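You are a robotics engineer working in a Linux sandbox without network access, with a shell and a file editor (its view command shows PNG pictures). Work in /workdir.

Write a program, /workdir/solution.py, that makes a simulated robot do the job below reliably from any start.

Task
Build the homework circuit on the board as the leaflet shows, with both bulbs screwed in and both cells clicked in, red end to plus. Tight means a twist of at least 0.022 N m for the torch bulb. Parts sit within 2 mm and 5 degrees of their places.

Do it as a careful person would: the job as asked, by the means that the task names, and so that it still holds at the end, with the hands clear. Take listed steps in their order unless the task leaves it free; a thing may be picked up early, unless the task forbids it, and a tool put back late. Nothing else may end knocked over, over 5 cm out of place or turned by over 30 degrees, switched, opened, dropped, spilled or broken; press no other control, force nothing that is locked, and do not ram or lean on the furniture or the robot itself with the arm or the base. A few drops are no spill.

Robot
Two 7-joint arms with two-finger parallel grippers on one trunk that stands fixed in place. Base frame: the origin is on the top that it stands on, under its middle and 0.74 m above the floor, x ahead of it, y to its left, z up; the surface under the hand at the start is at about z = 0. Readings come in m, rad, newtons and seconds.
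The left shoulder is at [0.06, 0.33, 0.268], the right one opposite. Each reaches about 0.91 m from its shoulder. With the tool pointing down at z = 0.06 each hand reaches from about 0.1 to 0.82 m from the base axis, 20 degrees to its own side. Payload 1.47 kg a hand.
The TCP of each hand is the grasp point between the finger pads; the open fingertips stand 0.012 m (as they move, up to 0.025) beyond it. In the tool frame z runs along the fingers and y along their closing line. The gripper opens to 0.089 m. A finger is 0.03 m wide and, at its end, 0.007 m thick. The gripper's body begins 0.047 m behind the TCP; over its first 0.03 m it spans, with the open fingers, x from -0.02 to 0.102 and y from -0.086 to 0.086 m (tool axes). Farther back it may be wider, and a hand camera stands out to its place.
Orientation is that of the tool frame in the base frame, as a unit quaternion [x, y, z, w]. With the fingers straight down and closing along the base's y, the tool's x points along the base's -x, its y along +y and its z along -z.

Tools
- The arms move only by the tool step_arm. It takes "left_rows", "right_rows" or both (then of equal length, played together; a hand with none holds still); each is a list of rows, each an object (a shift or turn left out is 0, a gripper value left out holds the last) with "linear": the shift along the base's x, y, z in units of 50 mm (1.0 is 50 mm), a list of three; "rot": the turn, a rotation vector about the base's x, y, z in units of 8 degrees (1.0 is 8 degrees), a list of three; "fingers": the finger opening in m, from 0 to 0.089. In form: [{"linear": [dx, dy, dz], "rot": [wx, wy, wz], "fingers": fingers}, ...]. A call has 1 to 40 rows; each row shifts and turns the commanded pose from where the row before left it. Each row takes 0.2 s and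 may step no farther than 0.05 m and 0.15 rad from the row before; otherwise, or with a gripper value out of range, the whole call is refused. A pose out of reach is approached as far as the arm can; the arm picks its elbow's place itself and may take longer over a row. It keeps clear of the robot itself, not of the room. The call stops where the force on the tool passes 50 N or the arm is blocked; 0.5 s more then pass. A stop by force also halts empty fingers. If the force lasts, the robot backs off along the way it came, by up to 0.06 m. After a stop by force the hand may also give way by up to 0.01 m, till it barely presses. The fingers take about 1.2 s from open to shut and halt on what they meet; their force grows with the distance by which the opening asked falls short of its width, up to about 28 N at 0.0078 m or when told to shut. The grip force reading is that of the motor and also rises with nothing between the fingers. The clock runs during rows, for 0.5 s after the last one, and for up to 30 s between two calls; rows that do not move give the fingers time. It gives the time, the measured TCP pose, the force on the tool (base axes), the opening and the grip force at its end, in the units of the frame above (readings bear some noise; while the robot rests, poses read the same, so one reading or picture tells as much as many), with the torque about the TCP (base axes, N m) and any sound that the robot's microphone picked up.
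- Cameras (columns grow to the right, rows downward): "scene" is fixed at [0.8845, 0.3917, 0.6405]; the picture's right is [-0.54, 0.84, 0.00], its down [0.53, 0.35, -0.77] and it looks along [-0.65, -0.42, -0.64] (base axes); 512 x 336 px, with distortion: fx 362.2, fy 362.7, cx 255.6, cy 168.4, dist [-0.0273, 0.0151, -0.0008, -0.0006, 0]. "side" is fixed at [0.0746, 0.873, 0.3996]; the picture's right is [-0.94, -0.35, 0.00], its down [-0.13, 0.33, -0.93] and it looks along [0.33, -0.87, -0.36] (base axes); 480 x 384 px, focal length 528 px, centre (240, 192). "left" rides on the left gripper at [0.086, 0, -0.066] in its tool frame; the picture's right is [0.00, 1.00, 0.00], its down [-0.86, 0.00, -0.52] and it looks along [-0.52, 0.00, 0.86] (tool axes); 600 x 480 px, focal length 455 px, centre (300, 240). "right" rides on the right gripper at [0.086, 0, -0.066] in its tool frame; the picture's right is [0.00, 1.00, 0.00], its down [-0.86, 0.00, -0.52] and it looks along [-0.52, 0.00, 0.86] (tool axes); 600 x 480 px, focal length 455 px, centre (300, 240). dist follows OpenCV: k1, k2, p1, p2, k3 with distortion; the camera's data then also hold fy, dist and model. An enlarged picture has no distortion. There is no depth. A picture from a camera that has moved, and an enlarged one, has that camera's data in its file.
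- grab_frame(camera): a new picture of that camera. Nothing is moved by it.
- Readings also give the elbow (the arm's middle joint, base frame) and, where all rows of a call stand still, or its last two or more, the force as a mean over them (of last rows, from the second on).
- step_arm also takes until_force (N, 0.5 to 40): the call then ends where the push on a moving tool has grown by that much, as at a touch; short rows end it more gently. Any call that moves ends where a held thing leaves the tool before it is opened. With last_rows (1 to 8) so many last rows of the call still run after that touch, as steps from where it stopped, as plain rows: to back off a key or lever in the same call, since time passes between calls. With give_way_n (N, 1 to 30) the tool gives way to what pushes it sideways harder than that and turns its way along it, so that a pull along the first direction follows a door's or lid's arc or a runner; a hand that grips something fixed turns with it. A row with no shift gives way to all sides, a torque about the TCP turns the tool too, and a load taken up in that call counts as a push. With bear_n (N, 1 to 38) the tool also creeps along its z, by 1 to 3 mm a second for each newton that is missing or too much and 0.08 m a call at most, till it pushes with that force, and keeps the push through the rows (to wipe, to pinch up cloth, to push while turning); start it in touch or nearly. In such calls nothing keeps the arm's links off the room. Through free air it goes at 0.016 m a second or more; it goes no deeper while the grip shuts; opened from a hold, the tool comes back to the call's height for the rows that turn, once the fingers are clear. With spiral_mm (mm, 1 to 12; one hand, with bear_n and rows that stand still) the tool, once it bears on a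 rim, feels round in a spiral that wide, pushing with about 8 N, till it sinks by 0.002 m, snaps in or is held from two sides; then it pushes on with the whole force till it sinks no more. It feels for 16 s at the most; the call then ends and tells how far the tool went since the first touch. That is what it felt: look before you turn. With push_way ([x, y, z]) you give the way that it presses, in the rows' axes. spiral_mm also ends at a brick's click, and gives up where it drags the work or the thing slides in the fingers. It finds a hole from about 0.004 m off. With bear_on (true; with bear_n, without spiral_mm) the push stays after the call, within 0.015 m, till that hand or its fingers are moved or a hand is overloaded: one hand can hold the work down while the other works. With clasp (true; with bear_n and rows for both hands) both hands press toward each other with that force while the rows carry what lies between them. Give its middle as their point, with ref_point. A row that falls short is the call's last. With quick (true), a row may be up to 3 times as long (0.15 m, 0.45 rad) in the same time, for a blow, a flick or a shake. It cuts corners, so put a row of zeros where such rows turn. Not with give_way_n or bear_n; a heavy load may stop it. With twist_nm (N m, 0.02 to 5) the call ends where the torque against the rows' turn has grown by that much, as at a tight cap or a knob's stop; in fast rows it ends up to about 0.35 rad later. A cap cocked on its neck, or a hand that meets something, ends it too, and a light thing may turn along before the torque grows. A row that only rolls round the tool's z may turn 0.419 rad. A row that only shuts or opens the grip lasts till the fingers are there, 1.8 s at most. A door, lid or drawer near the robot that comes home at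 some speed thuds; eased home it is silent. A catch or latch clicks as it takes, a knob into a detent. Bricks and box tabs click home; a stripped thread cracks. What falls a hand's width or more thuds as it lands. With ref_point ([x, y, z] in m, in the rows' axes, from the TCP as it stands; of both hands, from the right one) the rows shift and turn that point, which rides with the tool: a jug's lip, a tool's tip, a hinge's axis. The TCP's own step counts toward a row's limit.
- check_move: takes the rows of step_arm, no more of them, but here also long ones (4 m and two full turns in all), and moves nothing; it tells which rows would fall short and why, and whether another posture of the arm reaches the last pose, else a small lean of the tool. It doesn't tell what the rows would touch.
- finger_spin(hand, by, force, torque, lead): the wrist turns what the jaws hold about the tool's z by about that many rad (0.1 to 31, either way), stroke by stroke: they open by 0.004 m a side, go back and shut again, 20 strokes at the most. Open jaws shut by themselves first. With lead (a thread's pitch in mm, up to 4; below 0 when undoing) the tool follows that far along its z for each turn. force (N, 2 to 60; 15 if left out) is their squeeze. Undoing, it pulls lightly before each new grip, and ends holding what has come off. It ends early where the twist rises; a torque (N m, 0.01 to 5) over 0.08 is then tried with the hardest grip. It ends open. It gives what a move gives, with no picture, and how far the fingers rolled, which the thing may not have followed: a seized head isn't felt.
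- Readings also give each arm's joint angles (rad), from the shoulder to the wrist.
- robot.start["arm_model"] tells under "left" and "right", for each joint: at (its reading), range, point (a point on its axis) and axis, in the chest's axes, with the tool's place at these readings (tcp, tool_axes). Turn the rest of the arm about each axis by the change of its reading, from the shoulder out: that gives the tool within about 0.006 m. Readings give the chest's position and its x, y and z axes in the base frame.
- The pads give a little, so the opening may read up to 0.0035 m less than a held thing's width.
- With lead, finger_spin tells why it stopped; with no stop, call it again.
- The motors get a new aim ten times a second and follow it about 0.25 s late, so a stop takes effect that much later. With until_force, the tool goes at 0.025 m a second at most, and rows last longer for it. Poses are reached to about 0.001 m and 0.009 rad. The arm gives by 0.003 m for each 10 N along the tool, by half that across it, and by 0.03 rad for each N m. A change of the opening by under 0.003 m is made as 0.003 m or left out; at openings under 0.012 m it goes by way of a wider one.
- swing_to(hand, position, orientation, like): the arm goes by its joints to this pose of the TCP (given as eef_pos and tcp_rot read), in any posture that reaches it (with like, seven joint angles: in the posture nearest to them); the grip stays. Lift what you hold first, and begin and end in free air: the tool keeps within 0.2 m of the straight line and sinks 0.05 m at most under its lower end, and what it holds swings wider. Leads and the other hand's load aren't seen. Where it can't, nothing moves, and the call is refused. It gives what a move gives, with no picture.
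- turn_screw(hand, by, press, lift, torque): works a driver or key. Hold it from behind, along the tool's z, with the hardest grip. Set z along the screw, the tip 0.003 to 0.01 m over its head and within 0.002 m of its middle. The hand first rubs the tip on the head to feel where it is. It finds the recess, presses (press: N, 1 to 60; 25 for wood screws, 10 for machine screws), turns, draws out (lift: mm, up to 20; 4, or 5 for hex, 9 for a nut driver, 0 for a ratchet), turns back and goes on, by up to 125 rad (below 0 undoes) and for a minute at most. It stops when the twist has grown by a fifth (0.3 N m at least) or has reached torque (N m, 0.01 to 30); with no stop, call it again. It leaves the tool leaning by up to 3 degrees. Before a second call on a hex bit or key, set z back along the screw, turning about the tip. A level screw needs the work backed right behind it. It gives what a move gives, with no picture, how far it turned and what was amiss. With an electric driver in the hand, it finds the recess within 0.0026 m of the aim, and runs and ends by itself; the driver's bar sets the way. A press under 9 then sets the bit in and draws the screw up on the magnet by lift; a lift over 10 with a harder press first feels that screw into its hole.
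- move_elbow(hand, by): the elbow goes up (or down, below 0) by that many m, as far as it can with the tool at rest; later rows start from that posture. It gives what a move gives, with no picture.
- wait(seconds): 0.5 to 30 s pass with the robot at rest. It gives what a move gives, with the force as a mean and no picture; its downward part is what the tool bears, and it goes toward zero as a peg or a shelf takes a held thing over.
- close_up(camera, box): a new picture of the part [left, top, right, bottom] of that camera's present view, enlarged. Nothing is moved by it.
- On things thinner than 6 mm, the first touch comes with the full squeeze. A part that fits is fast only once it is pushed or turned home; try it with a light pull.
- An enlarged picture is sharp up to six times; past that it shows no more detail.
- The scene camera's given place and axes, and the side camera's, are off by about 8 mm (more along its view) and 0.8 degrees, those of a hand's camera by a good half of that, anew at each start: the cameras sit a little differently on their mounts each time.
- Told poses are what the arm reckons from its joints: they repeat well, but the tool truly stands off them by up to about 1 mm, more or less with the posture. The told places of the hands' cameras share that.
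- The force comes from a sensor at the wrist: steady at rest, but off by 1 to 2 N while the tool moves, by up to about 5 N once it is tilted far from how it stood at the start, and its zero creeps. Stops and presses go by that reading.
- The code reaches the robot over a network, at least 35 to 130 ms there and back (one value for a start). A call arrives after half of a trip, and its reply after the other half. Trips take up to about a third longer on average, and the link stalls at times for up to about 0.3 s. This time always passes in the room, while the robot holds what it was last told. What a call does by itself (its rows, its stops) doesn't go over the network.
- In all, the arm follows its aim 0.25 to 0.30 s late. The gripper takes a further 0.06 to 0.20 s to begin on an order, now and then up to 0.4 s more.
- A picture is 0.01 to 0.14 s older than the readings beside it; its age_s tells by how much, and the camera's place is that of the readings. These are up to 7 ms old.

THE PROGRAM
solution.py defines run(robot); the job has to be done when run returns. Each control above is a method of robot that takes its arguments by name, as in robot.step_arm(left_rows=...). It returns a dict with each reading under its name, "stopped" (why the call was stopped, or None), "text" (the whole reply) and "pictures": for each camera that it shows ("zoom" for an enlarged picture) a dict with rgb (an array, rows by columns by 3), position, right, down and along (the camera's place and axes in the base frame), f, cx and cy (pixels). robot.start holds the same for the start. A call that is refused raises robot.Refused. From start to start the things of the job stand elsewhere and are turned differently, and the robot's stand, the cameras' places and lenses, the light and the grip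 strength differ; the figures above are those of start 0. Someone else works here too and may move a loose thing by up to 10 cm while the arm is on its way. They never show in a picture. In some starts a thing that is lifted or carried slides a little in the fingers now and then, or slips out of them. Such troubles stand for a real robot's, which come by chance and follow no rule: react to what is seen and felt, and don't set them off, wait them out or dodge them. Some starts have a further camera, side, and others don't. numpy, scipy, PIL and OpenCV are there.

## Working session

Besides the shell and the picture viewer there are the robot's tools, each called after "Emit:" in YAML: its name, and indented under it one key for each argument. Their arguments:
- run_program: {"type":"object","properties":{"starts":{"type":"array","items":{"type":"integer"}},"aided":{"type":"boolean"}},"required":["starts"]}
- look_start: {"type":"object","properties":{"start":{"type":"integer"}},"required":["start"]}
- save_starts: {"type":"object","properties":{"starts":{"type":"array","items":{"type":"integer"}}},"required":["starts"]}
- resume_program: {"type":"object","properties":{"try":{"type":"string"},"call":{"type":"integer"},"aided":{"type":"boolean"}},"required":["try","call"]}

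Start 0 reads:
time_s: 0.0
left_eef_pos: [0.3967, 0.2375, 0.2822]
left_tcp_rot: [0.001, 1.0, 0.0, 0.001]
left_contact_force: [0.0, 0.0, 0.0]
left_wrist_torque: [0.0, 0.0, 0.0]
left_finger_gap: 0.0889
left_gripper_force: 0.0
left_joint angles: [1.67, -1.005, -0.932, 2.243, -0.747, 1.63, -2.154]
left_elbow: [0.1249, 0.5547, 0.452]
right_eef_pos: [0.4491, -0.1125, 0.2477]
right_tcp_rot: [0.0, 1.0, 0.0, 0.0]
right_contact_force: [0.0, 0.0, 0.0]
right_wrist_torque: [0.0, 0.0, 0.0]
right_finger_gap: 0.0889
right_gripper_force: 0.2
right_joint angles: [0.503, -0.091, 0.009, 2.086, 0.0, 1.147, -2.632]
right_elbow: [0.082, -0.317, 0.565]
chest position: [-0.0, -0.0001, 0.2681]
chest axes: [[1.0, -0.0004, 0.0], [0.0004, 1.0, 0.0], [0.0, 0.0, 1.0]]
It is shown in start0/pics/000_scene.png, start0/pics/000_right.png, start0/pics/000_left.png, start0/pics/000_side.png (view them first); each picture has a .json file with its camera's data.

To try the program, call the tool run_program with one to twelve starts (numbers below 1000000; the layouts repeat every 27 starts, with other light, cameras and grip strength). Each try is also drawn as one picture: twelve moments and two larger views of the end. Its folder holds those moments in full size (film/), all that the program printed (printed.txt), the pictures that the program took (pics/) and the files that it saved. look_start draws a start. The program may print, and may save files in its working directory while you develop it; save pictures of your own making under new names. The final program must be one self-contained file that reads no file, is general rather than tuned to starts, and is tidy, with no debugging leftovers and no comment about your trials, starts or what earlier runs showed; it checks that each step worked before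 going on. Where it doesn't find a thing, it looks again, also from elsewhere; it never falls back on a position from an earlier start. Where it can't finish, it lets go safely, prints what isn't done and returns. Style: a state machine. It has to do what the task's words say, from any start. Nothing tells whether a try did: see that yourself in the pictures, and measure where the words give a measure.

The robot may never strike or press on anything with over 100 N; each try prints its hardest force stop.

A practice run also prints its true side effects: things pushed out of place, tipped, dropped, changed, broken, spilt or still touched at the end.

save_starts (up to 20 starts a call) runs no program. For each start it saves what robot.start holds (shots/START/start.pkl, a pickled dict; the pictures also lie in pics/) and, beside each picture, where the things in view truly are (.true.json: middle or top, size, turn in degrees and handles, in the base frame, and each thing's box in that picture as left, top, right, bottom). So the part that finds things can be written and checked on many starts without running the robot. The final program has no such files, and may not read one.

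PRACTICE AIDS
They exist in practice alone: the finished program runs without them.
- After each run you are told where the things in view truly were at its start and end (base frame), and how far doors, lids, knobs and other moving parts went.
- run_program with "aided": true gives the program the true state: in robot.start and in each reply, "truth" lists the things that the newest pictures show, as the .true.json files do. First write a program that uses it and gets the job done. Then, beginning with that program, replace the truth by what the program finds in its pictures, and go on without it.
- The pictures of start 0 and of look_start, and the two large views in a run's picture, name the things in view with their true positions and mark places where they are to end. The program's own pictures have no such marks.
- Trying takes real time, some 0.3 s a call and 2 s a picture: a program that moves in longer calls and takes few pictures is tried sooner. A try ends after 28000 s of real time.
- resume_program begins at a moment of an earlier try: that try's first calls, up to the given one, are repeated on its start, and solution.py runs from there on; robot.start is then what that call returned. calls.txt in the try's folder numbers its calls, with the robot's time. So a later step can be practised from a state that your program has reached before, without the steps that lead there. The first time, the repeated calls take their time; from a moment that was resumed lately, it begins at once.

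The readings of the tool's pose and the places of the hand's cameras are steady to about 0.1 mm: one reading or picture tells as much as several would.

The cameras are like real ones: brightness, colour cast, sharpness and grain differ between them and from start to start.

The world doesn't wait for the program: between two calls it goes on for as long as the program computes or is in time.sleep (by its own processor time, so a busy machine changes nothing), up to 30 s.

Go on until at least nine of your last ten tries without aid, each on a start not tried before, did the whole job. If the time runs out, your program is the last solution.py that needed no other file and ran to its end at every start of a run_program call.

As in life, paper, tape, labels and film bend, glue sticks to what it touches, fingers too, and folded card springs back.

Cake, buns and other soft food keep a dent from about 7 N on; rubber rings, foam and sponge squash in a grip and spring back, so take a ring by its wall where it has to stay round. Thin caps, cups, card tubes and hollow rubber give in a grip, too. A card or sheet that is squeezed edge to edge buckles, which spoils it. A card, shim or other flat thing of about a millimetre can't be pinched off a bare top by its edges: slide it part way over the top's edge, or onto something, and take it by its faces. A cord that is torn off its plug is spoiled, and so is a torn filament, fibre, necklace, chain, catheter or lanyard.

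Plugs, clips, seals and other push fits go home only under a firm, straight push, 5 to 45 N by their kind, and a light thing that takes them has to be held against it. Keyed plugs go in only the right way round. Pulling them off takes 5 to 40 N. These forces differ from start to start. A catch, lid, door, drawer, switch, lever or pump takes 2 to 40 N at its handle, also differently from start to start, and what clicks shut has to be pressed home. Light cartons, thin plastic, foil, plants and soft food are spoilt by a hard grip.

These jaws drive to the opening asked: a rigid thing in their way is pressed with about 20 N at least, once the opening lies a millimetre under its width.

```bash
cd /workdir; ls -laR . | head -60; nproc; free -g; python3 -c "import sys, numpy, scipy, cv2, PIL; print(sys.version, numpy.__version__, scipy.__version__, cv2.__version__, PIL.__version__)"; for f in start0/pics/*.json; do echo $f; cat $f; echo; done
```

```text
.:
total 16
drwxr-xr-x  4 agent agent 4096 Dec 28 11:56 .
drwxr-xr-x 22 root  root  4096 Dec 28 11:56 ..
drwxr-xr-x  2 agent agent 4096 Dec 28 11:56 pics
drwxr-xr-x  3 agent agent 4096 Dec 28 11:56 start0

./pics:
total 8
drwxr-xr-x 2 agent agent 4096 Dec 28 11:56 .
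drwxr-xr-x 4 agent agent 4096 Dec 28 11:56 ..

./start0:
total 12
drwxr-xr-x 3 agent agent 4096 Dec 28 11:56 .
drwxr-xr-x 4 agent agent 4096 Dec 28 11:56 ..
drwxr-xr-x 2 agent agent 4096 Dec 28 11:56 pics

./start0/pics:
total 1372
drwxr-xr-x 2 agent agent   4096 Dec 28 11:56 .
drwxr-xr-x 3 agent agent   4096 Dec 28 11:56 ..
-rw-r--r-- 1 agent agent    194 Jan  1  1970 000_left.json
-rw-r--r-- 1 agent agent 387565 Jan  1  1970 000_left.png
-rw-r--r-- 1 agent agent    194 Jan  1  1970 000_right.json
-rw-r--r-- 1 agent agent 354925 Jan  1  1970 000_right.png
-rw-r--r-- 1 agent agent    278 Jan  1  1970 000_scene.json
-rw-r--r-- 1 agent agent 306839 Jan  1  1970 000_scene.png
-rw-r--r-- 1 agent agent    198 Jan  1  1970 000_side.json
-rw-r--r-- 1 agent agent 324863 Jan  1  1970 000_side.png
2
               total        used        free      shared  buff/cache   available
Mem:               3           0           3           0           0           3
Swap:              0           0           0
3.13.15 (main, Aug  5 2026, 12:25:43) [GCC 15.3.0] 2.3.5 1.16.1 4.12.0 12.3.0
start0/pics/000_left.json
{"position": [0.3106, 0.2377, 0.3481], "right": [0.0021, 1.0, 0.0005], "down": [0.8554, -0.0021, 0.518], "along": [0.518, -0.0007, -0.8554], "f": 454.6, "cx": 300.0, "cy": 240.0, "age_s": 0.038}
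start0/pics/000_right.json
{"position": [0.3626, -0.1118, 0.3141], "right": [0.0004, 1.0, 0.0002], "down": [0.8557, -0.0004, 0.5175], "along": [0.5175, -0.0, -0.8557], "f": 454.6, "cx": 300.0, "cy": 240.0, "age_s": 0.024}
start0/pics/000_scene.json
{"position": [0.8845, 0.3917, 0.6405], "right": [-0.5432, 0.8396, 0.0], "down": [0.5342, 0.3456, -0.7715], "along": [-0.6477, -0.4191, -0.6362], "f": 362.2, "cx": 255.6, "cy": 168.4, "fy": 362.7, "dist": [-0.0273, 0.0151, -0.0008, -0.0006, 0], "model": "radial", "age_s": 0.095}
start0/pics/000_side.json
{"position": [0.0746, 0.873, 0.3996], "right": [-0.9357, -0.3527, 0.0], "down": [-0.1252, 0.3322, -0.9348], "along": [0.3297, -0.8748, -0.3551], "f": 527.5, "cx": 240.0, "cy": 192.0, "age_s": 0.101}
```

View /workdir/start0/pics/000_scene.png

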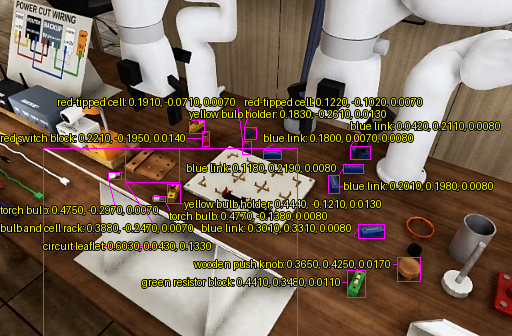

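View /workdir/start0/pics/000_right.png

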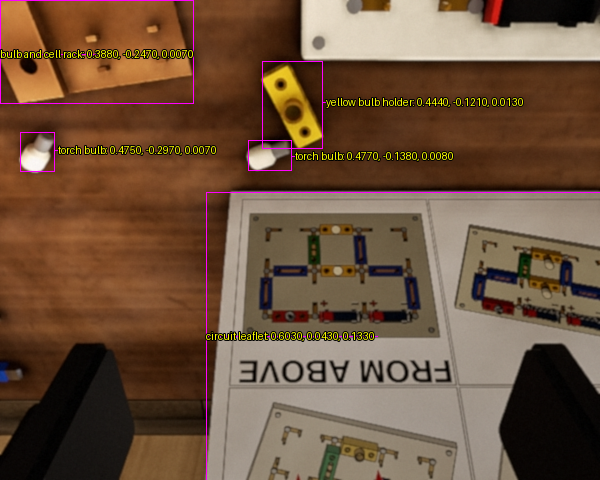

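View /workdir/start0/pics/000_left.png

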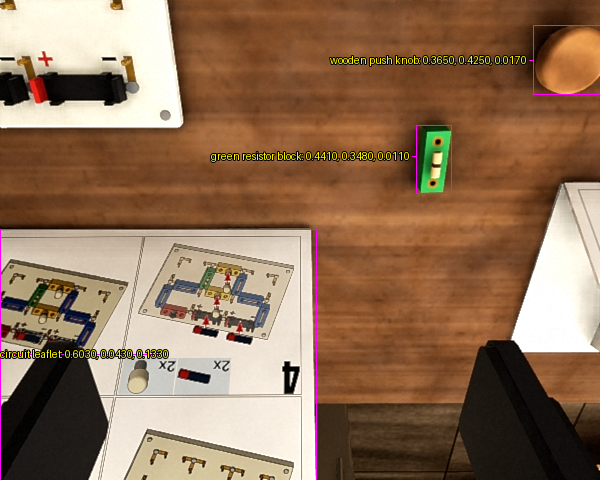

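View /workdir/start0/pics/000_side.png

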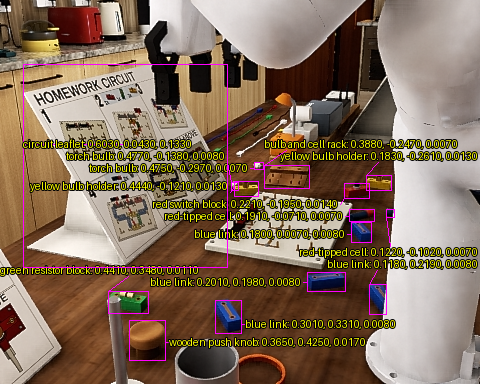

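Emit:
save_starts:
  starts: [0,1,2,3,4,5,6,7,8,9,10,11,12,13]

```text
shots/0: start.pkl, pics/000_scene.true.json, pics/000_right.true.json, pics/000_left.true.json, pics/000_side.true.json
shots/1: start.pkl, pics/000_scene.true.json, pics/000_right.true.json, pics/000_left.true.json, pics/000_side.true.json
shots/2: start.pkl, pics/000_scene.true.json, pics/000_right.true.json, pics/000_left.true.json, pics/000_side.true.json
shots/3: start.pkl, pics/000_scene.true.json, pics/000_right.true.json, pics/000_left.true.json, pics/000_side.true.json
shots/4: start.pkl, pics/000_scene.true.json, pics/000_right.true.json, pics/000_left.true.json, pics/000_side.true.json
shots/5: start.pkl, pics/000_scene.true.json, pics/000_right.true.json, pics/000_left.true.json, pics/000_side.true.json
shots/6: start.pkl, pics/000_scene.true.json, pics/000_right.true.json, pics/000_left.true.json, pics/000_side.true.json
shots/7: start.pkl, pics/000_scene.true.json, pics/000_right.true.json, pics/000_left.true.json, pics/000_side.true.json
shots/8: start.pkl, pics/000_scene.true.json, pics/000_right.true.json, pics/000_left.true.json, pics/000_side.true.json
shots/9: start.pkl, pics/000_scene.true.json, pics/000_right.true.json, pics/000_left.true.json, pics/000_side.true.json
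shots/10: start.pkl, pics/000_scene.true.json, pics/000_right.true.json, pics/000_left.true.json, pics/000_side.true.json
shots/11: start.pkl, pics/000_scene.true.json, pics/000_right.true.json, pics/000_left.true.json, pics/000_side.true.json
shots/12: start.pkl, pics/000_scene.true.json, pics/000_right.true.json, pics/000_left.true.json, pics/000_side.true.json
shots/13: start.pkl, pics/000_scene.true.json, pics/000_right.true.json, pics/000_left.true.json, pics/000_side.true.json
```

```bash
cd /workdir; ls -R shots/0; cat shots/0/pics/000_scene.true.json; echo; python3 -c "
import pickle
s=pickle.load(open('shots/0/start.pkl','rb'))
for k,v in s.items():
    if k=='pictures':
        for c,p in v.items(): print(c,{a:(b if a!='rgb' else b.shape) for a,b in p.items()})
    else: print(k,repr(v))
"
```

```text
shots/0:
pics
start.pkl

shots/0/pics:
000_left.json
000_left.png
000_left.true.json
000_right.json
000_right.png
000_right.true.json
000_scene.json
000_scene.png
000_scene.true.json
000_side.json
000_side.png
000_side.true.json
{"time_s": 0.0, "things": [{"name": "blue link", "centre": [0.18, 0.007, 0.008], "size": [0.05, 0.018, 0.016], "yaw": -61.0, "tilt": 0, "foot_top_z": [0.0, 0.016], "box": [263, 150, 281, 159]}, {"name": "blue link", "centre": [0.042, 0.211, 0.008], "size": [0.05, 0.018, 0.016], "yaw": 93.0, "tilt": 0, "foot_top_z": [0.0, 0.016], "box": [350, 146, 370, 159]}, {"name": "blue link", "centre": [0.201, 0.198, 0.008], "size": [0.05, 0.018, 0.016], "yaw": 33.0, "tilt": 0, "foot_top_z": [0.0, 0.016], "box": [328, 175, 339, 193]}, {"name": "blue link", "centre": [0.301, 0.331, 0.008], "size": [0.05, 0.018, 0.016], "yaw": -48.0, "tilt": 0, "foot_top_z": [0.0, 0.016], "box": [358, 224, 384, 238]}, {"name": "blue link", "centre": [0.118, 0.219, 0.008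], "size": [0.05, 0.018, 0.016], "yaw": -60.0, "tilt": 0, "foot_top_z": [0.0, 0.016], "box": [343, 164, 363, 173]}, {"name": "red switch block", "centre": [0.221, -0.195, 0.014], "size": [0.05, 0.018, 0.027], "yaw": 41.0, "tilt": 0, "foot_top_z": [0.0, 0.027], "box": [202, 131, 209, 146]}, {"name": "green resistor block", "centre": [0.441, 0.348, 0.011], "size": [0.05, 0.018, 0.023], "yaw": -178.0, "tilt": 0, "foot_top_z": [0.0, 0.023], "box": [347, 270, 365, 297]}, {"name": "yellow bulb holder", "centre": [0.183, -0.261, 0.013], "size": [0.05, 0.018, 0.026], "yaw": 175.0, "tilt": 0, "foot_top_z": [0.0, 0.026], "box": [189, 120, 204, 133]}, {"name": "yellow bulb holder", "centre": [0.444, -0.121, 0.013], "size": [0.05, 0.018, 0.026], "yaw": 27.0, "tilt": 0, "foot_top_z": [0.0, 0.026], "box": [167, 184, 180, 203]}, {"name": "torch bulb", "centre": [0.475, -0.297, 0.007], "size": [0.015, 0.015, 0.029], "yaw": -112.0, "tilt": 93, "foot_top_z": [-0.002, 0.017], "box": [108, 172, 121, 179]}, {"name": "red-tipped cell", "centre": [0.122, -0.102, 0.007], "size": [0.05, 0.014, 0.014], "yaw": 180.0, "tilt": 0, "foot_top_z": [0.0, 0.014], "box": [244, 127, 256, 139]}, {"name": "torch bulb", "centre": [0.477, -0.138, 0.008], "size": [0.015, 0.015, 0.029], "yaw": -158.0, "tilt": 93, "foot_top_z": [-0.003, 0.018], "box": [153, 196, 165, 201]}, {"name": "red-tipped cell", "centre": [0.191, -0.071, 0.007], "size": [0.05, 0.014, 0.014], "yaw": -132.0, "tilt": 11, "foot_top_z": [-0.001, 0.015], "box": [242, 141, 251, 154]}, {"name": "circuit leaflet", "centre": [0.603, 0.043, 0.133], "size": [0.42, 0.193, 0.265], "yaw": -90.0, "tilt": 0, "foot_top_z": [0.0, 0.265], "box": [43, 148, 297, 339]}, {"name": "bulb and cell rack", "centre": [0.388, -0.247, 0.007], "size": [0.112, 0.09, 0.013],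 "yaw": -82.0, "tilt": 0, "foot_top_z": [0.0, 0.013], "box": [125, 148, 179, 182]}, {"name": "wooden push knob", "centre": [0.365, 0.425, 0.017], "size": [0.042, 0.042, 0.033], "yaw": -90.0, "tilt": 0, "foot_top_z": [0.0, 0.033], "box": [397, 257, 420, 281]}]}
stopped None
text 'time_s: 0.0\nleft_eef_pos: [0.3967, 0.2375, 0.2822]\nleft_tcp_rot: [0.001, 1.0, 0.0, 0.001]\nleft_contact_force: [0.0, 0.0, 0.0]\nleft_wrist_torque: [0.0, 0.0, 0.0]\nleft_finger_gap: 0.0889\nleft_gripper_force: 0.0\nleft_joint angles: [1.67, -1.005, -0.932, 2.243, -0.747, 1.63, -2.154]\nleft_elbow: [0.1249, 0.5547, 0.452]\nright_eef_pos: [0.4491, -0.1125, 0.2477]\nright_tcp_rot: [0.0, 1.0, 0.0, 0.0]\nright_contact_force: [0.0, 0.0, 0.0]\nright_wrist_torque: [0.0, 0.0, 0.0]\nright_finger_gap: 0.0889\nright_gripper_force: 0.2\nright_joint angles: [0.503, -0.091, 0.009, 2.086, 0.0, 1.147, -2.632]\nright_elbow: [0.082, -0.317, 0.565]\nchest position: [-0.0, -0.0001, 0.2681]\nchest axes: [[1.0, -0.0004, 0.0], [0.0004, 1.0, 0.0], [0.0, 0.0, 1.0]]'
time_s 0.0
left_eef_pos [0.3967, 0.2375, 0.2822]
left_tcp_rot [0.001, 1.0, 0.0, 0.001]
left_contact_force [0.0, 0.0, 0.0]
left_wrist_torque [0.0, 0.0, 0.0]
left_finger_gap 0.0889
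left_gripper_force 0.0
left_joint angles [1.67, -1.005, -0.932, 2.243, -0.747, 1.63, -2.154]
left_elbow [0.1249, 0.5547, 0.452]
right_eef_pos [0.4491, -0.1125, 0.2477]
right_tcp_rot [0.0, 1.0, 0.0, 0.0]
right_contact_force [0.0, 0.0, 0.0]
right_wrist_torque [0.0, 0.0, 0.0]
right_finger_gap 0.0889
right_gripper_force 0.2
right_joint angles [0.503, -0.091, 0.009, 2.086, 0.0, 1.147, -2.632]
right_elbow [0.082, -0.317, 0.565]
chest position [-0.0, -0.0001, 0.2681]
chest axes [[1.0, -0.0004, 0.0], [0.0004, 1.0, 0.0], [0.0, 0.0, 1.0]]
scene {'position': array([0.8845, 0.3917, 0.6405]), 'right': array([-0.5432,  0.8396,  0.    ]), 'down': array([ 0.5342,  0.3456, -0.7715]), 'along': array([-0.6477, -0.4191, -0.6362]), 'f': 362.2, 'cx': 255.6, 'cy': 168.4, 'fy': 362.7, 'dist': array([-0.0273,  0.0151, -0.0008, -0.0006,  0.    ]), 'model': 'radial', 'age_s': 0.095, 'rgb': (336, 512, 3)}
right {'position': array([ 0.3626, -0.1118,  0.3141]), 'right': array([4.e-04, 1.e+00, 2.e-04]), 'down': array([ 8.557e-01, -4.000e-04,  5.175e-01]), 'along': array([ 0.5175, -0.    , -0.8557]), 'f': 454.6, 'cx': 300.0, 'cy': 240.0, 'age_s': 0.024, 'rgb': (480, 600, 3)}
left {'position': array([0.3106, 0.2377, 0.3481]), 'right': array([2.1e-03, 1.0e+00, 5.0e-04]), 'down': array([ 0.8554, -0.0021,  0.518 ]), 'along': array([ 5.180e-01, -7.000e-04, -8.554e-01]), 'f': 454.6, 'cx': 300.0, 'cy': 240.0, 'age_s': 0.038, 'rgb': (480, 600, 3)}
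side {'position': array([0.0746, 0.873 , 0.3996]), 'right': array([-0.9357, -0.3527,  0.    ]), 'down': array([-0.1252,  0.3322, -0.9348]), 'along': array([ 0.3297, -0.8748, -0.3551]), 'f': 527.5, 'cx': 240.0, 'cy': 192.0, 'age_s': 0.101, 'rgb': (384, 480, 3)}
arm_model {'left': {'at': [1.66976, -1.00496, -0.93166, 2.2431, -0.747, 1.63066, -2.15443], 'range': [[-3.05433, 3.05433], [-2.02458, 2.05949], [-3.05433, 3.05433], [-0.05236, 3.15905], [-3.05433, 3.05433], [-1.65806, 3.10669], [-3.05433, 3.05433]], 'point': [[0.06, 0.33, 0.0], [0.06, 0.33, 0.0], [0.0844, 0.5761, 0.1571], [0.1247, 0.5552, 0.1836], [0.3546, 0.3013, 0.261], [0.3546, 0.3013, 0.261], [0.3964, 0.2378, 0.164]], 'axis': [[0.0, 0.0, -1.0], [0.9951, -0.0987, 0.0], [-0.0833, -0.84, -0.5362], [0.6361, 0.3693, -0.6775], [-0.5483, 0.8341, -0.0601], [0.8356, 0.5494, 0.001], [-0.001, -0.0003, 1.0]], 'slides': [False, False, False, False, False, False, False], 'tcp': [0.3966, 0.2379, 0.0142], 'tool_axes': [[-1.0, 0.002, -0.001], [0.002, 1.0, 0.0003], [0.001, 0.0003, -1.0]]}, 'right': {'at': [0.50213, -0.09146, 0.00803, 2.08532, 0.00087, 1.1472, -2.63161], 'range': [[-3.05433, 3.05433], [-2.02458, 2.05949], [-3.05433, 3.05433], [-0.05236, 3.15905], [-3.05433, 3.05433], [-1.65806, 3.10669], [-3.05433, 3.05433]], 'point': [[0.06, -0.33, 0.0], [0.06, -0.33, 0.0], [0.0365, -0.3429, 0.2918], [0.0822, -0.3173, 0.2966], [0.3825, -0.1494, 0.2266], [0.3825, -0.1494, 0.2266], [0.4489, -0.1123, 0.1297]], 'axis': [[0.0, 0.0, 1.0], [-0.4813, 0.8766, 0.0], [-0.08, -0.0439, 0.9958], [-0.4883, 0.8727, -0.0007], [0.7959, 0.445, -0.4106], [-0.488, 0.8729, 0.0], [0.0004, 0.0002, -1.0]], 'slides': [False, False, False, False, False, False, False], 'tcp': [0.4489, -0.1122, -0.0201], 'tool_axes': [[-1.0, 0.0002, -0.0004], [0.0002, 1.0,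 0.0002], [0.0004, 0.0002, -1.0]]}}
```

Emit:
save_starts:
  starts: [14,15,16,17,18,19,20,21,22,23,24,25,26]

```text
shots/14: start.pkl, pics/000_scene.true.json, pics/000_right.true.json, pics/000_left.true.json, pics/000_side.true.json
shots/15: start.pkl, pics/000_scene.true.json, pics/000_right.true.json, pics/000_left.true.json, pics/000_side.true.json
shots/16: start.pkl, pics/000_scene.true.json, pics/000_right.true.json, pics/000_left.true.json, pics/000_side.true.json
shots/17: start.pkl, pics/000_scene.true.json, pics/000_right.true.json, pics/000_left.true.json, pics/000_side.true.json
shots/18: start.pkl, pics/000_scene.true.json, pics/000_right.true.json, pics/000_left.true.json, pics/000_side.true.json
shots/19: start.pkl, pics/000_scene.true.json, pics/000_right.true.json, pics/000_left.true.json, pics/000_side.true.json
shots/20: start.pkl, pics/000_scene.true.json, pics/000_right.true.json, pics/000_left.true.json, pics/000_side.true.json
shots/21: start.pkl, pics/000_scene.true.json, pics/000_right.true.json, pics/000_left.true.json, pics/000_side.true.json
shots/22: start.pkl, pics/000_scene.true.json, pics/000_right.true.json, pics/000_left.true.json, pics/000_side.true.json
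shots/23: start.pkl, pics/000_scene.true.json, pics/000_right.true.json, pics/000_left.true.json, pics/000_side.true.json
shots/24: start.pkl, pics/000_scene.true.json, pics/000_right.true.json, pics/000_left.true.json, pics/000_side.true.json
shots/25: start.pkl, pics/000_scene.true.json, pics/000_right.true.json, pics/000_left.true.json, pics/000_side.true.json
shots/26: start.pkl, pics/000_scene.true.json, pics/000_right.true.json, pics/000_left.true.json, pics/000_side.true.json
```

```bash
cd /workdir; mkdir -p tools viz; cat > tools/layouts.py <<'E'
import json,glob,pickle,numpy as np,cv2
for s in range(27):
    th={}
    for f in glob.glob(f'shots/{s}/pics/*.true.json'):
        for t in json.load(open(f))['things']:
            th[(t['name'],tuple(t['centre']))]=t
    st=pickle.load(open(f'shots/{s}/start.pkl','rb'))
    print('==',s,st['left_eef_pos'],st['right_eef_pos'],st['chest position'],st['chest axes'][0],st['scene']['position'], 'side' in st)
    for k in sorted(th):
        t=th[k]
        print('   ',t['name'],t['centre'],t['yaw'],t['tilt'], {a:b for a,b in t.items() if a not in('name','centre','yaw','tilt','box','size','foot_top_z')} or '')
E
python3 tools/layouts.py > viz/layouts.txt; head -90 viz/layouts.txt; grep == viz/layouts.txt; awk '{print $1,$2,$3}' viz/layouts.txt | grep -v == | sed 's/\[.*//' | sort | uniq -c
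python3 - <<'E'
import cv2,numpy as np
ims=[cv2.imread(f'/workdir/shots/{s}/pics/000_scene.png') for s in range(27)]
print([i.shape for i in ims])
ims=[cv2.resize(i,(512,336)) for i in ims]
for k in range(3):
    cv2.imwrite(f'/workdir/viz/scenes{k}.png',np.vstack([np.hstack(ims[k*9+r*3:k*9+r*3+3]) for r in range(3)]))
E
```

```text
[(336, 512, 3), (336, 512, 3), (336, 512, 3), (336, 512, 3), (336, 512, 3), (336, 512, 3), (336, 512, 3), (336, 512, 3), (336, 512, 3), (336, 512, 3), (336, 512, 3), (336, 512, 3), (336, 512, 3), (336, 512, 3), (336, 512, 3), (336, 512, 3), (336, 512, 3), (336, 512, 3), (336, 512, 3), (336, 512, 3), (336, 512, 3), (336, 512, 3), (336, 512, 3), (336, 512, 3), (336, 512, 3), (336, 512, 3), (336, 512, 3)]Traceback (most recent call last):
  File "/workdir/tools/layouts.py", line 8, in <module>
    print('==',s,st['left_eef_pos'],st['right_eef_pos'],st['chest position'],st['chest axes'][0],st['scene']['position'], 'side' in st)
                                                                                                 ~~^^^^^^^^^
KeyError: 'scene'
```

View /workdir/viz/scenes0.png

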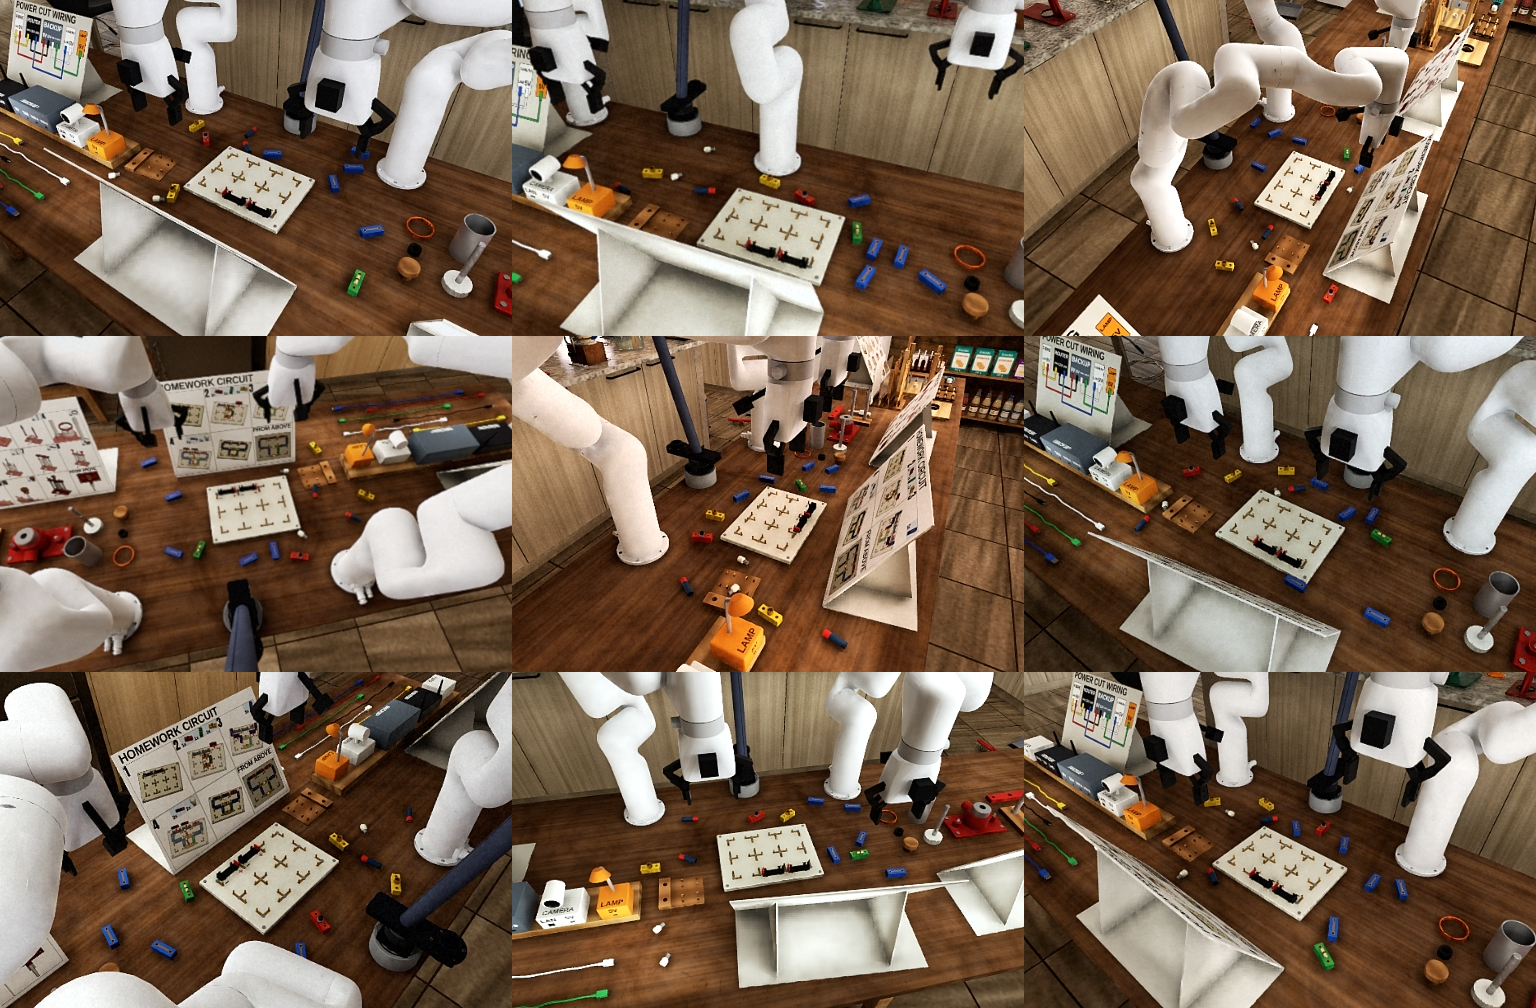

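```bash
cd /workdir; python3 - <<'E'
import pickle
s=pickle.load(open('shots/1/start.pkl','rb'))
print(s.keys()); print(s['pictures'].keys())
E
sed -i "s/st\['scene'\]/st['pictures']['scene']/; s/'side' in st/'side' in st['pictures']/" tools/layouts.py; python3 tools/layouts.py > viz/layouts.txt; head -60 viz/layouts.txt; grep == viz/layouts.txt; grep -v == viz/layouts.txt | sed 's/\[.*//' | sort | uniq -c
```

```text
dict_keys(['stopped', 'text', 'time_s', 'left_eef_pos', 'left_tcp_rot', 'left_contact_force', 'left_wrist_torque', 'left_finger_gap', 'left_gripper_force', 'left_joint angles', 'left_elbow', 'right_eef_pos', 'right_tcp_rot', 'right_contact_force', 'right_wrist_torque', 'right_finger_gap', 'right_gripper_force', 'right_joint angles', 'right_elbow', 'chest position', 'chest axes', 'pictures', 'arm_model'])
dict_keys(['scene', 'right', 'left', 'side'])
== 0 [0.3967, 0.2375, 0.2822] [0.4491, -0.1125, 0.2477] [-0.0, -0.0001, 0.2681] [1.0, -0.0004, 0.0] [0.8845 0.3917 0.6405] True
    blue link [0.042, 0.211, 0.008] 93.0 0 
    blue link [0.118, 0.219, 0.008] -60.0 0 
    blue link [0.18, 0.007, 0.008] -61.0 0 
    blue link [0.201, 0.198, 0.008] 33.0 0 
    blue link [0.301, 0.331, 0.008] -48.0 0 
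    bulb and cell rack [0.388, -0.247, 0.007] -82.0 0 
    circuit leaflet [0.603, 0.043, 0.133] -90.0 0 
    green resistor block [0.441, 0.348, 0.011] -178.0 0 
    red switch block [0.221, -0.195, 0.014] 41.0 0 
    red-tipped cell [0.122, -0.102, 0.007] 180.0 0 
    red-tipped cell [0.191, -0.071, 0.007] -132.0 11 
    torch bulb [0.475, -0.297, 0.007] -112.0 93 
    torch bulb [0.477, -0.138, 0.008] -158.0 93 
    wooden push knob [0.365, 0.425, 0.017] -90.0 0 
    yellow bulb holder [0.183, -0.261, 0.013] 175.0 0 
    yellow bulb holder [0.444, -0.121, 0.013] 27.0 0 
== 1 [0.0682, 0.7305, 0.2987] [0.3908, 0.032, 0.2784] [-0.0, -0.0001, 0.2679] [1.0, 0.0, 0.0] [0.9005 0.6527 0.6327] True
    blue link [0.144, 0.572, 0.008] -48.0 0 
    blue link [0.285, 0.689, 0.008] 175.0 0 
    blue link [0.286, 0.634, 0.008] 173.0 0 
    blue link [0.327, 0.753, 0.008] 59.0 0 
    blue link [0.365, 0.632, 0.008] 166.0 0 
    bulb and cell rack [0.395, 0.177, 0.007] -90.0 0 
    green resistor block [0.252, 0.589, 0.011] 15.0 0 
    orange seal ring [0.228, 0.82, 0.004] -90.0 0 
    red switch block [0.185, 0.447, 0.014] -115.0 0 
    red-tipped cell [0.251, 0.214, 0.007] 111.0 0 
    red-tipped cell [0.324, 0.021, 0.007] -106.0 0 
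    torch bulb [0.086, 0.135, 0.007] -133.0 93 
    torch bulb [0.228, 0.117, 0.007] -109.0 93 
    white plug [0.559, 0.01, 0.005] 0.0 90 
    yellow bulb holder [0.157, 0.347, 0.013] 81.0 0 
    yellow bulb holder [0.244, 0.056, 0.013] 110.0 0 
== 2 [0.437, 0.4691, 0.2592] [0.5276, -0.0139, 0.3004] [0.0001, 0.0002, 0.268] [1.0, -0.0004, 0.0] [ 0.6934 -0.8092  1.0585] True
    blue link [0.017, 0.223, 0.008] 95.0 0 
    blue link [0.11, 0.207, 0.008] 60.0 0 
    blue link [0.146, 0.031, 0.008] 177.0 0 
    blue link [0.209, 0.213, 0.008] -171.0 0 
    blue link [0.453, 0.194, 0.008] 77.0 0 
    circuit leaflet [0.601, -0.023, 0.133] -88.0 0 
    green resistor block [0.387, 0.232, 0.011] 112.0 0 
    red switch block [0.557, -0.281, 0.014] 85.0 0 
    red-tipped cell [0.173, -0.142, 0.007] 151.0 0 
    red-tipped cell [0.308, -0.187, 0.007] 90.0 0 
    rubber buffer [0.3, 0.425, 0.007] -90.0 0 
    torch bulb [0.296, -0.246, 0.007] -96.0 93 
    torch bulb [0.461, 0.087, 0.007] -39.0 93 
    wooden push knob [0.365, 0.425, 0.017] -90.0 0 
    yellow bulb holder [0.154, -0.253, 0.013] -44.0 0 
    yellow bulb holder [0.26, -0.346, 0.013] -160.0 0 
== 3 [0.4429, 0.1356, 0.2463] [0.421, -0.1921, 0.2848] [-0.0, 0.0001, 0.2681] [1.0, -0.0004, 0.0] [-0.0913 -0.0126  0.7805] True
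    blue link [0.148, -0.04, 0.008] 106.0 0 
    blue link [0.16, -0.12, 0.008] 179.0 0 
    blue link [0.21, 0.173, 0.008] 61.0 0 
    blue link [0.403, 0.165, 0.008] 102.0 0 
    blue link [0.558, 0.244, 0.008] 107.0 0 
    bulb and cell rack [0.397, -0.321, 0.007] -86.0 0 
    circuit leaflet [0.571, -0.057, 0.133] -91.0 0 
    green resistor block [0.204, 0.097, 0.011] 151.0 0 
== 0 [0.3967, 0.2375, 0.2822] [0.4491, -0.1125, 0.2477] [-0.0, -0.0001, 0.2681] [1.0, -0.0004, 0.0] [0.8845 0.3917 0.6405] True
== 1 [0.0682, 0.7305, 0.2987] [0.3908, 0.032, 0.2784] [-0.0, -0.0001, 0.2679] [1.0, 0.0, 0.0] [0.9005 0.6527 0.6327] True
== 2 [0.437, 0.4691, 0.2592] [0.5276, -0.0139, 0.3004] [0.0001, 0.0002, 0.268] [1.0, -0.0004, 0.0] [ 0.6934 -0.8092  1.0585] True
== 3 [0.4429, 0.1356, 0.2463] [0.421, -0.1921, 0.2848] [-0.0, 0.0001, 0.2681] [1.0, -0.0004, 0.0] [-0.0913 -0.0126  0.7805] True
== 4 [0.3808, 0.0915, 0.3012] [0.401, -0.2308, 0.2981] [-0.0001, 0.0001, 0.268] [1.0, -0.0004, 0.0] [ 0.634  -0.7732  0.6151] True
== 5 [0.3787, 0.0994, 0.3113] [0.4135, -0.2075, 0.2905] [-0.0, 0.0, 0.2681] [1.0, -0.0004, 0.0] [0.8237 0.2571 0.7188] True
== 6 [0.4337, 0.3426, 0.2527] [0.3834, -0.0803, 0.3195] [0.0002, 0.0002, 0.2681] [1.0, -0.0004, 0.0] [-0.0958  0.5255  0.7831] True
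== 7 [0.4598, 0.2716, 0.2495] [0.3754, -0.1113, 0.2935] [-0.0001, -0.0, 0.2681] [1.0, 0.0, 0.0] [ 0.9559 -0.1111  0.7493] True
== 8 [0.3604, 0.2898, 0.3432] [0.4587, -0.0596, 0.2476] [-0.0002, 0.0001, 0.2678] [1.0, -0.0004, 0.0] [0.8234 0.4628 0.6167] True
== 9 [0.5323, 0.3593, 0.2732] [0.3837, -0.0778, 0.3307] [-0.0001, -0.0001, 0.2681] [1.0, -0.0004, 0.0] [0.8822 0.1142 0.7911] True
== 10 [0.3812, 0.3974, 0.3427] [0.4595, 0.0553, 0.2534] [-0.0001, 0.0, 0.268] [1.0, 0.0, 0.0] [0.003  0.1882 1.0149] True
== 11 [0.4461, 0.1224, 0.2848] [0.3913, -0.2464, 0.3094] [0.0002, 0.0001, 0.268] [1.0, -0.0004, 0.0] [1.3505 0.095  1.3571] True
== 12 [0.4193, 0.194, 0.3147] [0.369, -0.1317, 0.3191] [0.0002, -0.0, 0.268] [1.0, -0.0004, 0.0] [0.6958 0.0352 0.9078] True
== 13 [0.4322, 0.1659, 0.2829] [0.4048, -0.2244, 0.2901] [-0.0, 0.0001, 0.268] [1.0, -0.0004, 0.0] [-0.0854  0.3034  0.9142] True
== 14 [0.0683, 0.7302, 0.2797] [0.4617, 0.0327, 0.3228] [-0.0, 0.0, 0.268] [1.0, 0.0, 0.0] [ 0.798  -0.1469  0.6501] True
== 15 [0.4596, 0.0539, 0.3522] [0.4143, -0.3381, 0.3053] [0.0002, -0.0001, 0.2678] [1.0, -0.0004, 0.0] [-0.1851  0.2814  0.8571] True
== 16 [0.3796, 0.2647, 0.294] [0.3886, -0.0499, 0.3005] [0.0002, 0.0001, 0.268] [1.0, -0.0004, 0.0] [ 0.9065 -0.334   0.6076] True
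== 17 [0.3796, 0.2651, 0.3145] [0.3843, -0.0765, 0.3409] [0.0001, 0.0001, 0.2681] [1.0, -0.0004, 0.0] [-0.1721  0.4045  0.8972] True
== 18 [0.381, 0.089, 0.3253] [0.3777, -0.2678, 0.3331] [0.0001, -0.0, 0.268] [1.0, -0.0004, 0.0] [ 0.8831 -0.2288  0.8194] True
== 19 [0.38, 0.0936, 0.2938] [0.397, -0.2372, 0.2742] [-0.0, -0.0, 0.268] [1.0, -0.0004, 0.0] [-0.1005 -0.0193  0.7745] True
== 20 [0.4168, 0.3614, 0.3049] [0.4583, -0.0628, 0.2584] [-0.0, -0.0001, 0.2681] [1.0, 0.0, 0.0] [0.9032 0.1812 0.6926] True
== 21 [0.0685, 0.7307, 0.331] [0.3908, 0.0351, 0.2785] [0.0001, -0.0, 0.268] [1.0, 0.0, 0.0] [0.8979 0.3942 0.7234] True
== 22 [0.341, 0.1939, 0.3433] [0.4518, -0.1018, 0.2623] [0.0, 0.0, 0.268] [1.0, -0.0004, 0.0] [0.6598 0.5117 0.7217] True
== 23 [0.4273, 0.1783, 0.2974] [0.4098, -0.2139, 0.2823] [-0.0001, -0.0001, 0.268] [1.0, -0.0004, 0.0] [-0.1904  0.3819  0.9017] True
== 24 [0.3918, 0.2471, 0.3041] [0.3758, -0.109, 0.3161] [0.0, -0.0001, 0.2678] [1.0, 0.0, 0.0] [-0.1594  0.367   0.9263] True
== 25 [0.4535, 0.0931, 0.2584] [0.4262, -0.3219, 0.2648] [0.0001, 0.0001, 0.2679] [1.0, 0.0, 0.0] [ 0.9023 -0.3422  0.678 ] True
== 26 [0.4125, 0.3388, 0.2569] [0.4601, -0.0511, 0.3523] [-0.0001, -0.0, 0.268] [1.0, -0.0004, 0.0] [-0.132   0.5893  0.876 ] True
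      1     black plug 
    135     blue link 
     21     bulb and cell rack 
     22     circuit leaflet 
      2     green plug 
     27     green resistor block 
      1     orange seal ring 
     27     red switch block 
     54     red-tipped cell 
      5     rubber buffer 
     54     torch bulb 
      2     white piston 
      5     white plug 
     22     wooden push knob 
     54     yellow bulb holder 
```

```bash
cd /workdir; python3 -c "import matplotlib; print(matplotlib.__version__)"; pip list 2>/dev/null; cat > tools/plot_layouts.py <<'E'
import json,glob,pickle,numpy as np,cv2
col={'blue link':(255,80,0),'red switch block':(0,0,255),'green resistor block':(0,170,0),'yellow bulb holder':(0,200,230),'torch bulb':(200,0,200),'red-tipped cell':(80,0,120)}
ims=[]
S=380
for s in range(27):
    th={}
    for f in glob.glob(f'shots/{s}/pics/*.true.json'):
        for t in json.load(open(f))['things']:
            th[(t['name'],tuple(t['centre']))]=t
    im=np.full((360,560,3),255,np.uint8)
    P=lambda x,y:(int((0.9-y)*S),int((0.8-x)*S))
    for y in(0.33,-0.33): cv2.circle(im,P(0.06,y),int(0.063*S),(0,0,0),1)
    cv2.circle(im,P(0,0),int(0.04*S),(0,0,0),1)
    for t in th.values():
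        c=t['centre'];a=np.radians(t['yaw']);L,W=t['size'][:2]
        if t['name']=='torch bulb': L=0.029
        u=np.array([np.cos(a),np.sin(a)]);v=np.array([-u[1],u[0]])
        pts=np.array([P(*(np.array(c[:2])+i*L/2*u+j*W/2*v)) for i,j in((1,1),(1,-1),(-1,-1),(-1,1))])
        if t['name'] in col: cv2.fillPoly(im,[pts],col[t['name']])
        else: cv2.polylines(im,[pts],True,(100,100,100),1)
    cv2.putText(im,str(s),(5,25),0,0.8,(0,0,0),2)
    cv2.rectangle(im,(0,0),(559,359),(0,0,0),1)
    ims.append(im)
for k in range(3):
    cv2.imwrite(f'/workdir/viz/lay{k}.png',np.vstack([np.hstack(ims[k*9+r*3:k*9+r*3+3]) for r in range(3)]))
E
python3 tools/plot_layouts.py
```

```text
Traceback (most recent call last):
  File "<string>", line 1, in <module>
    import matplotlib; print(matplotlib.__version__)
    ^^^^^^^^^^^^^^^^^
ModuleNotFoundError: No module named 'matplotlib'
```

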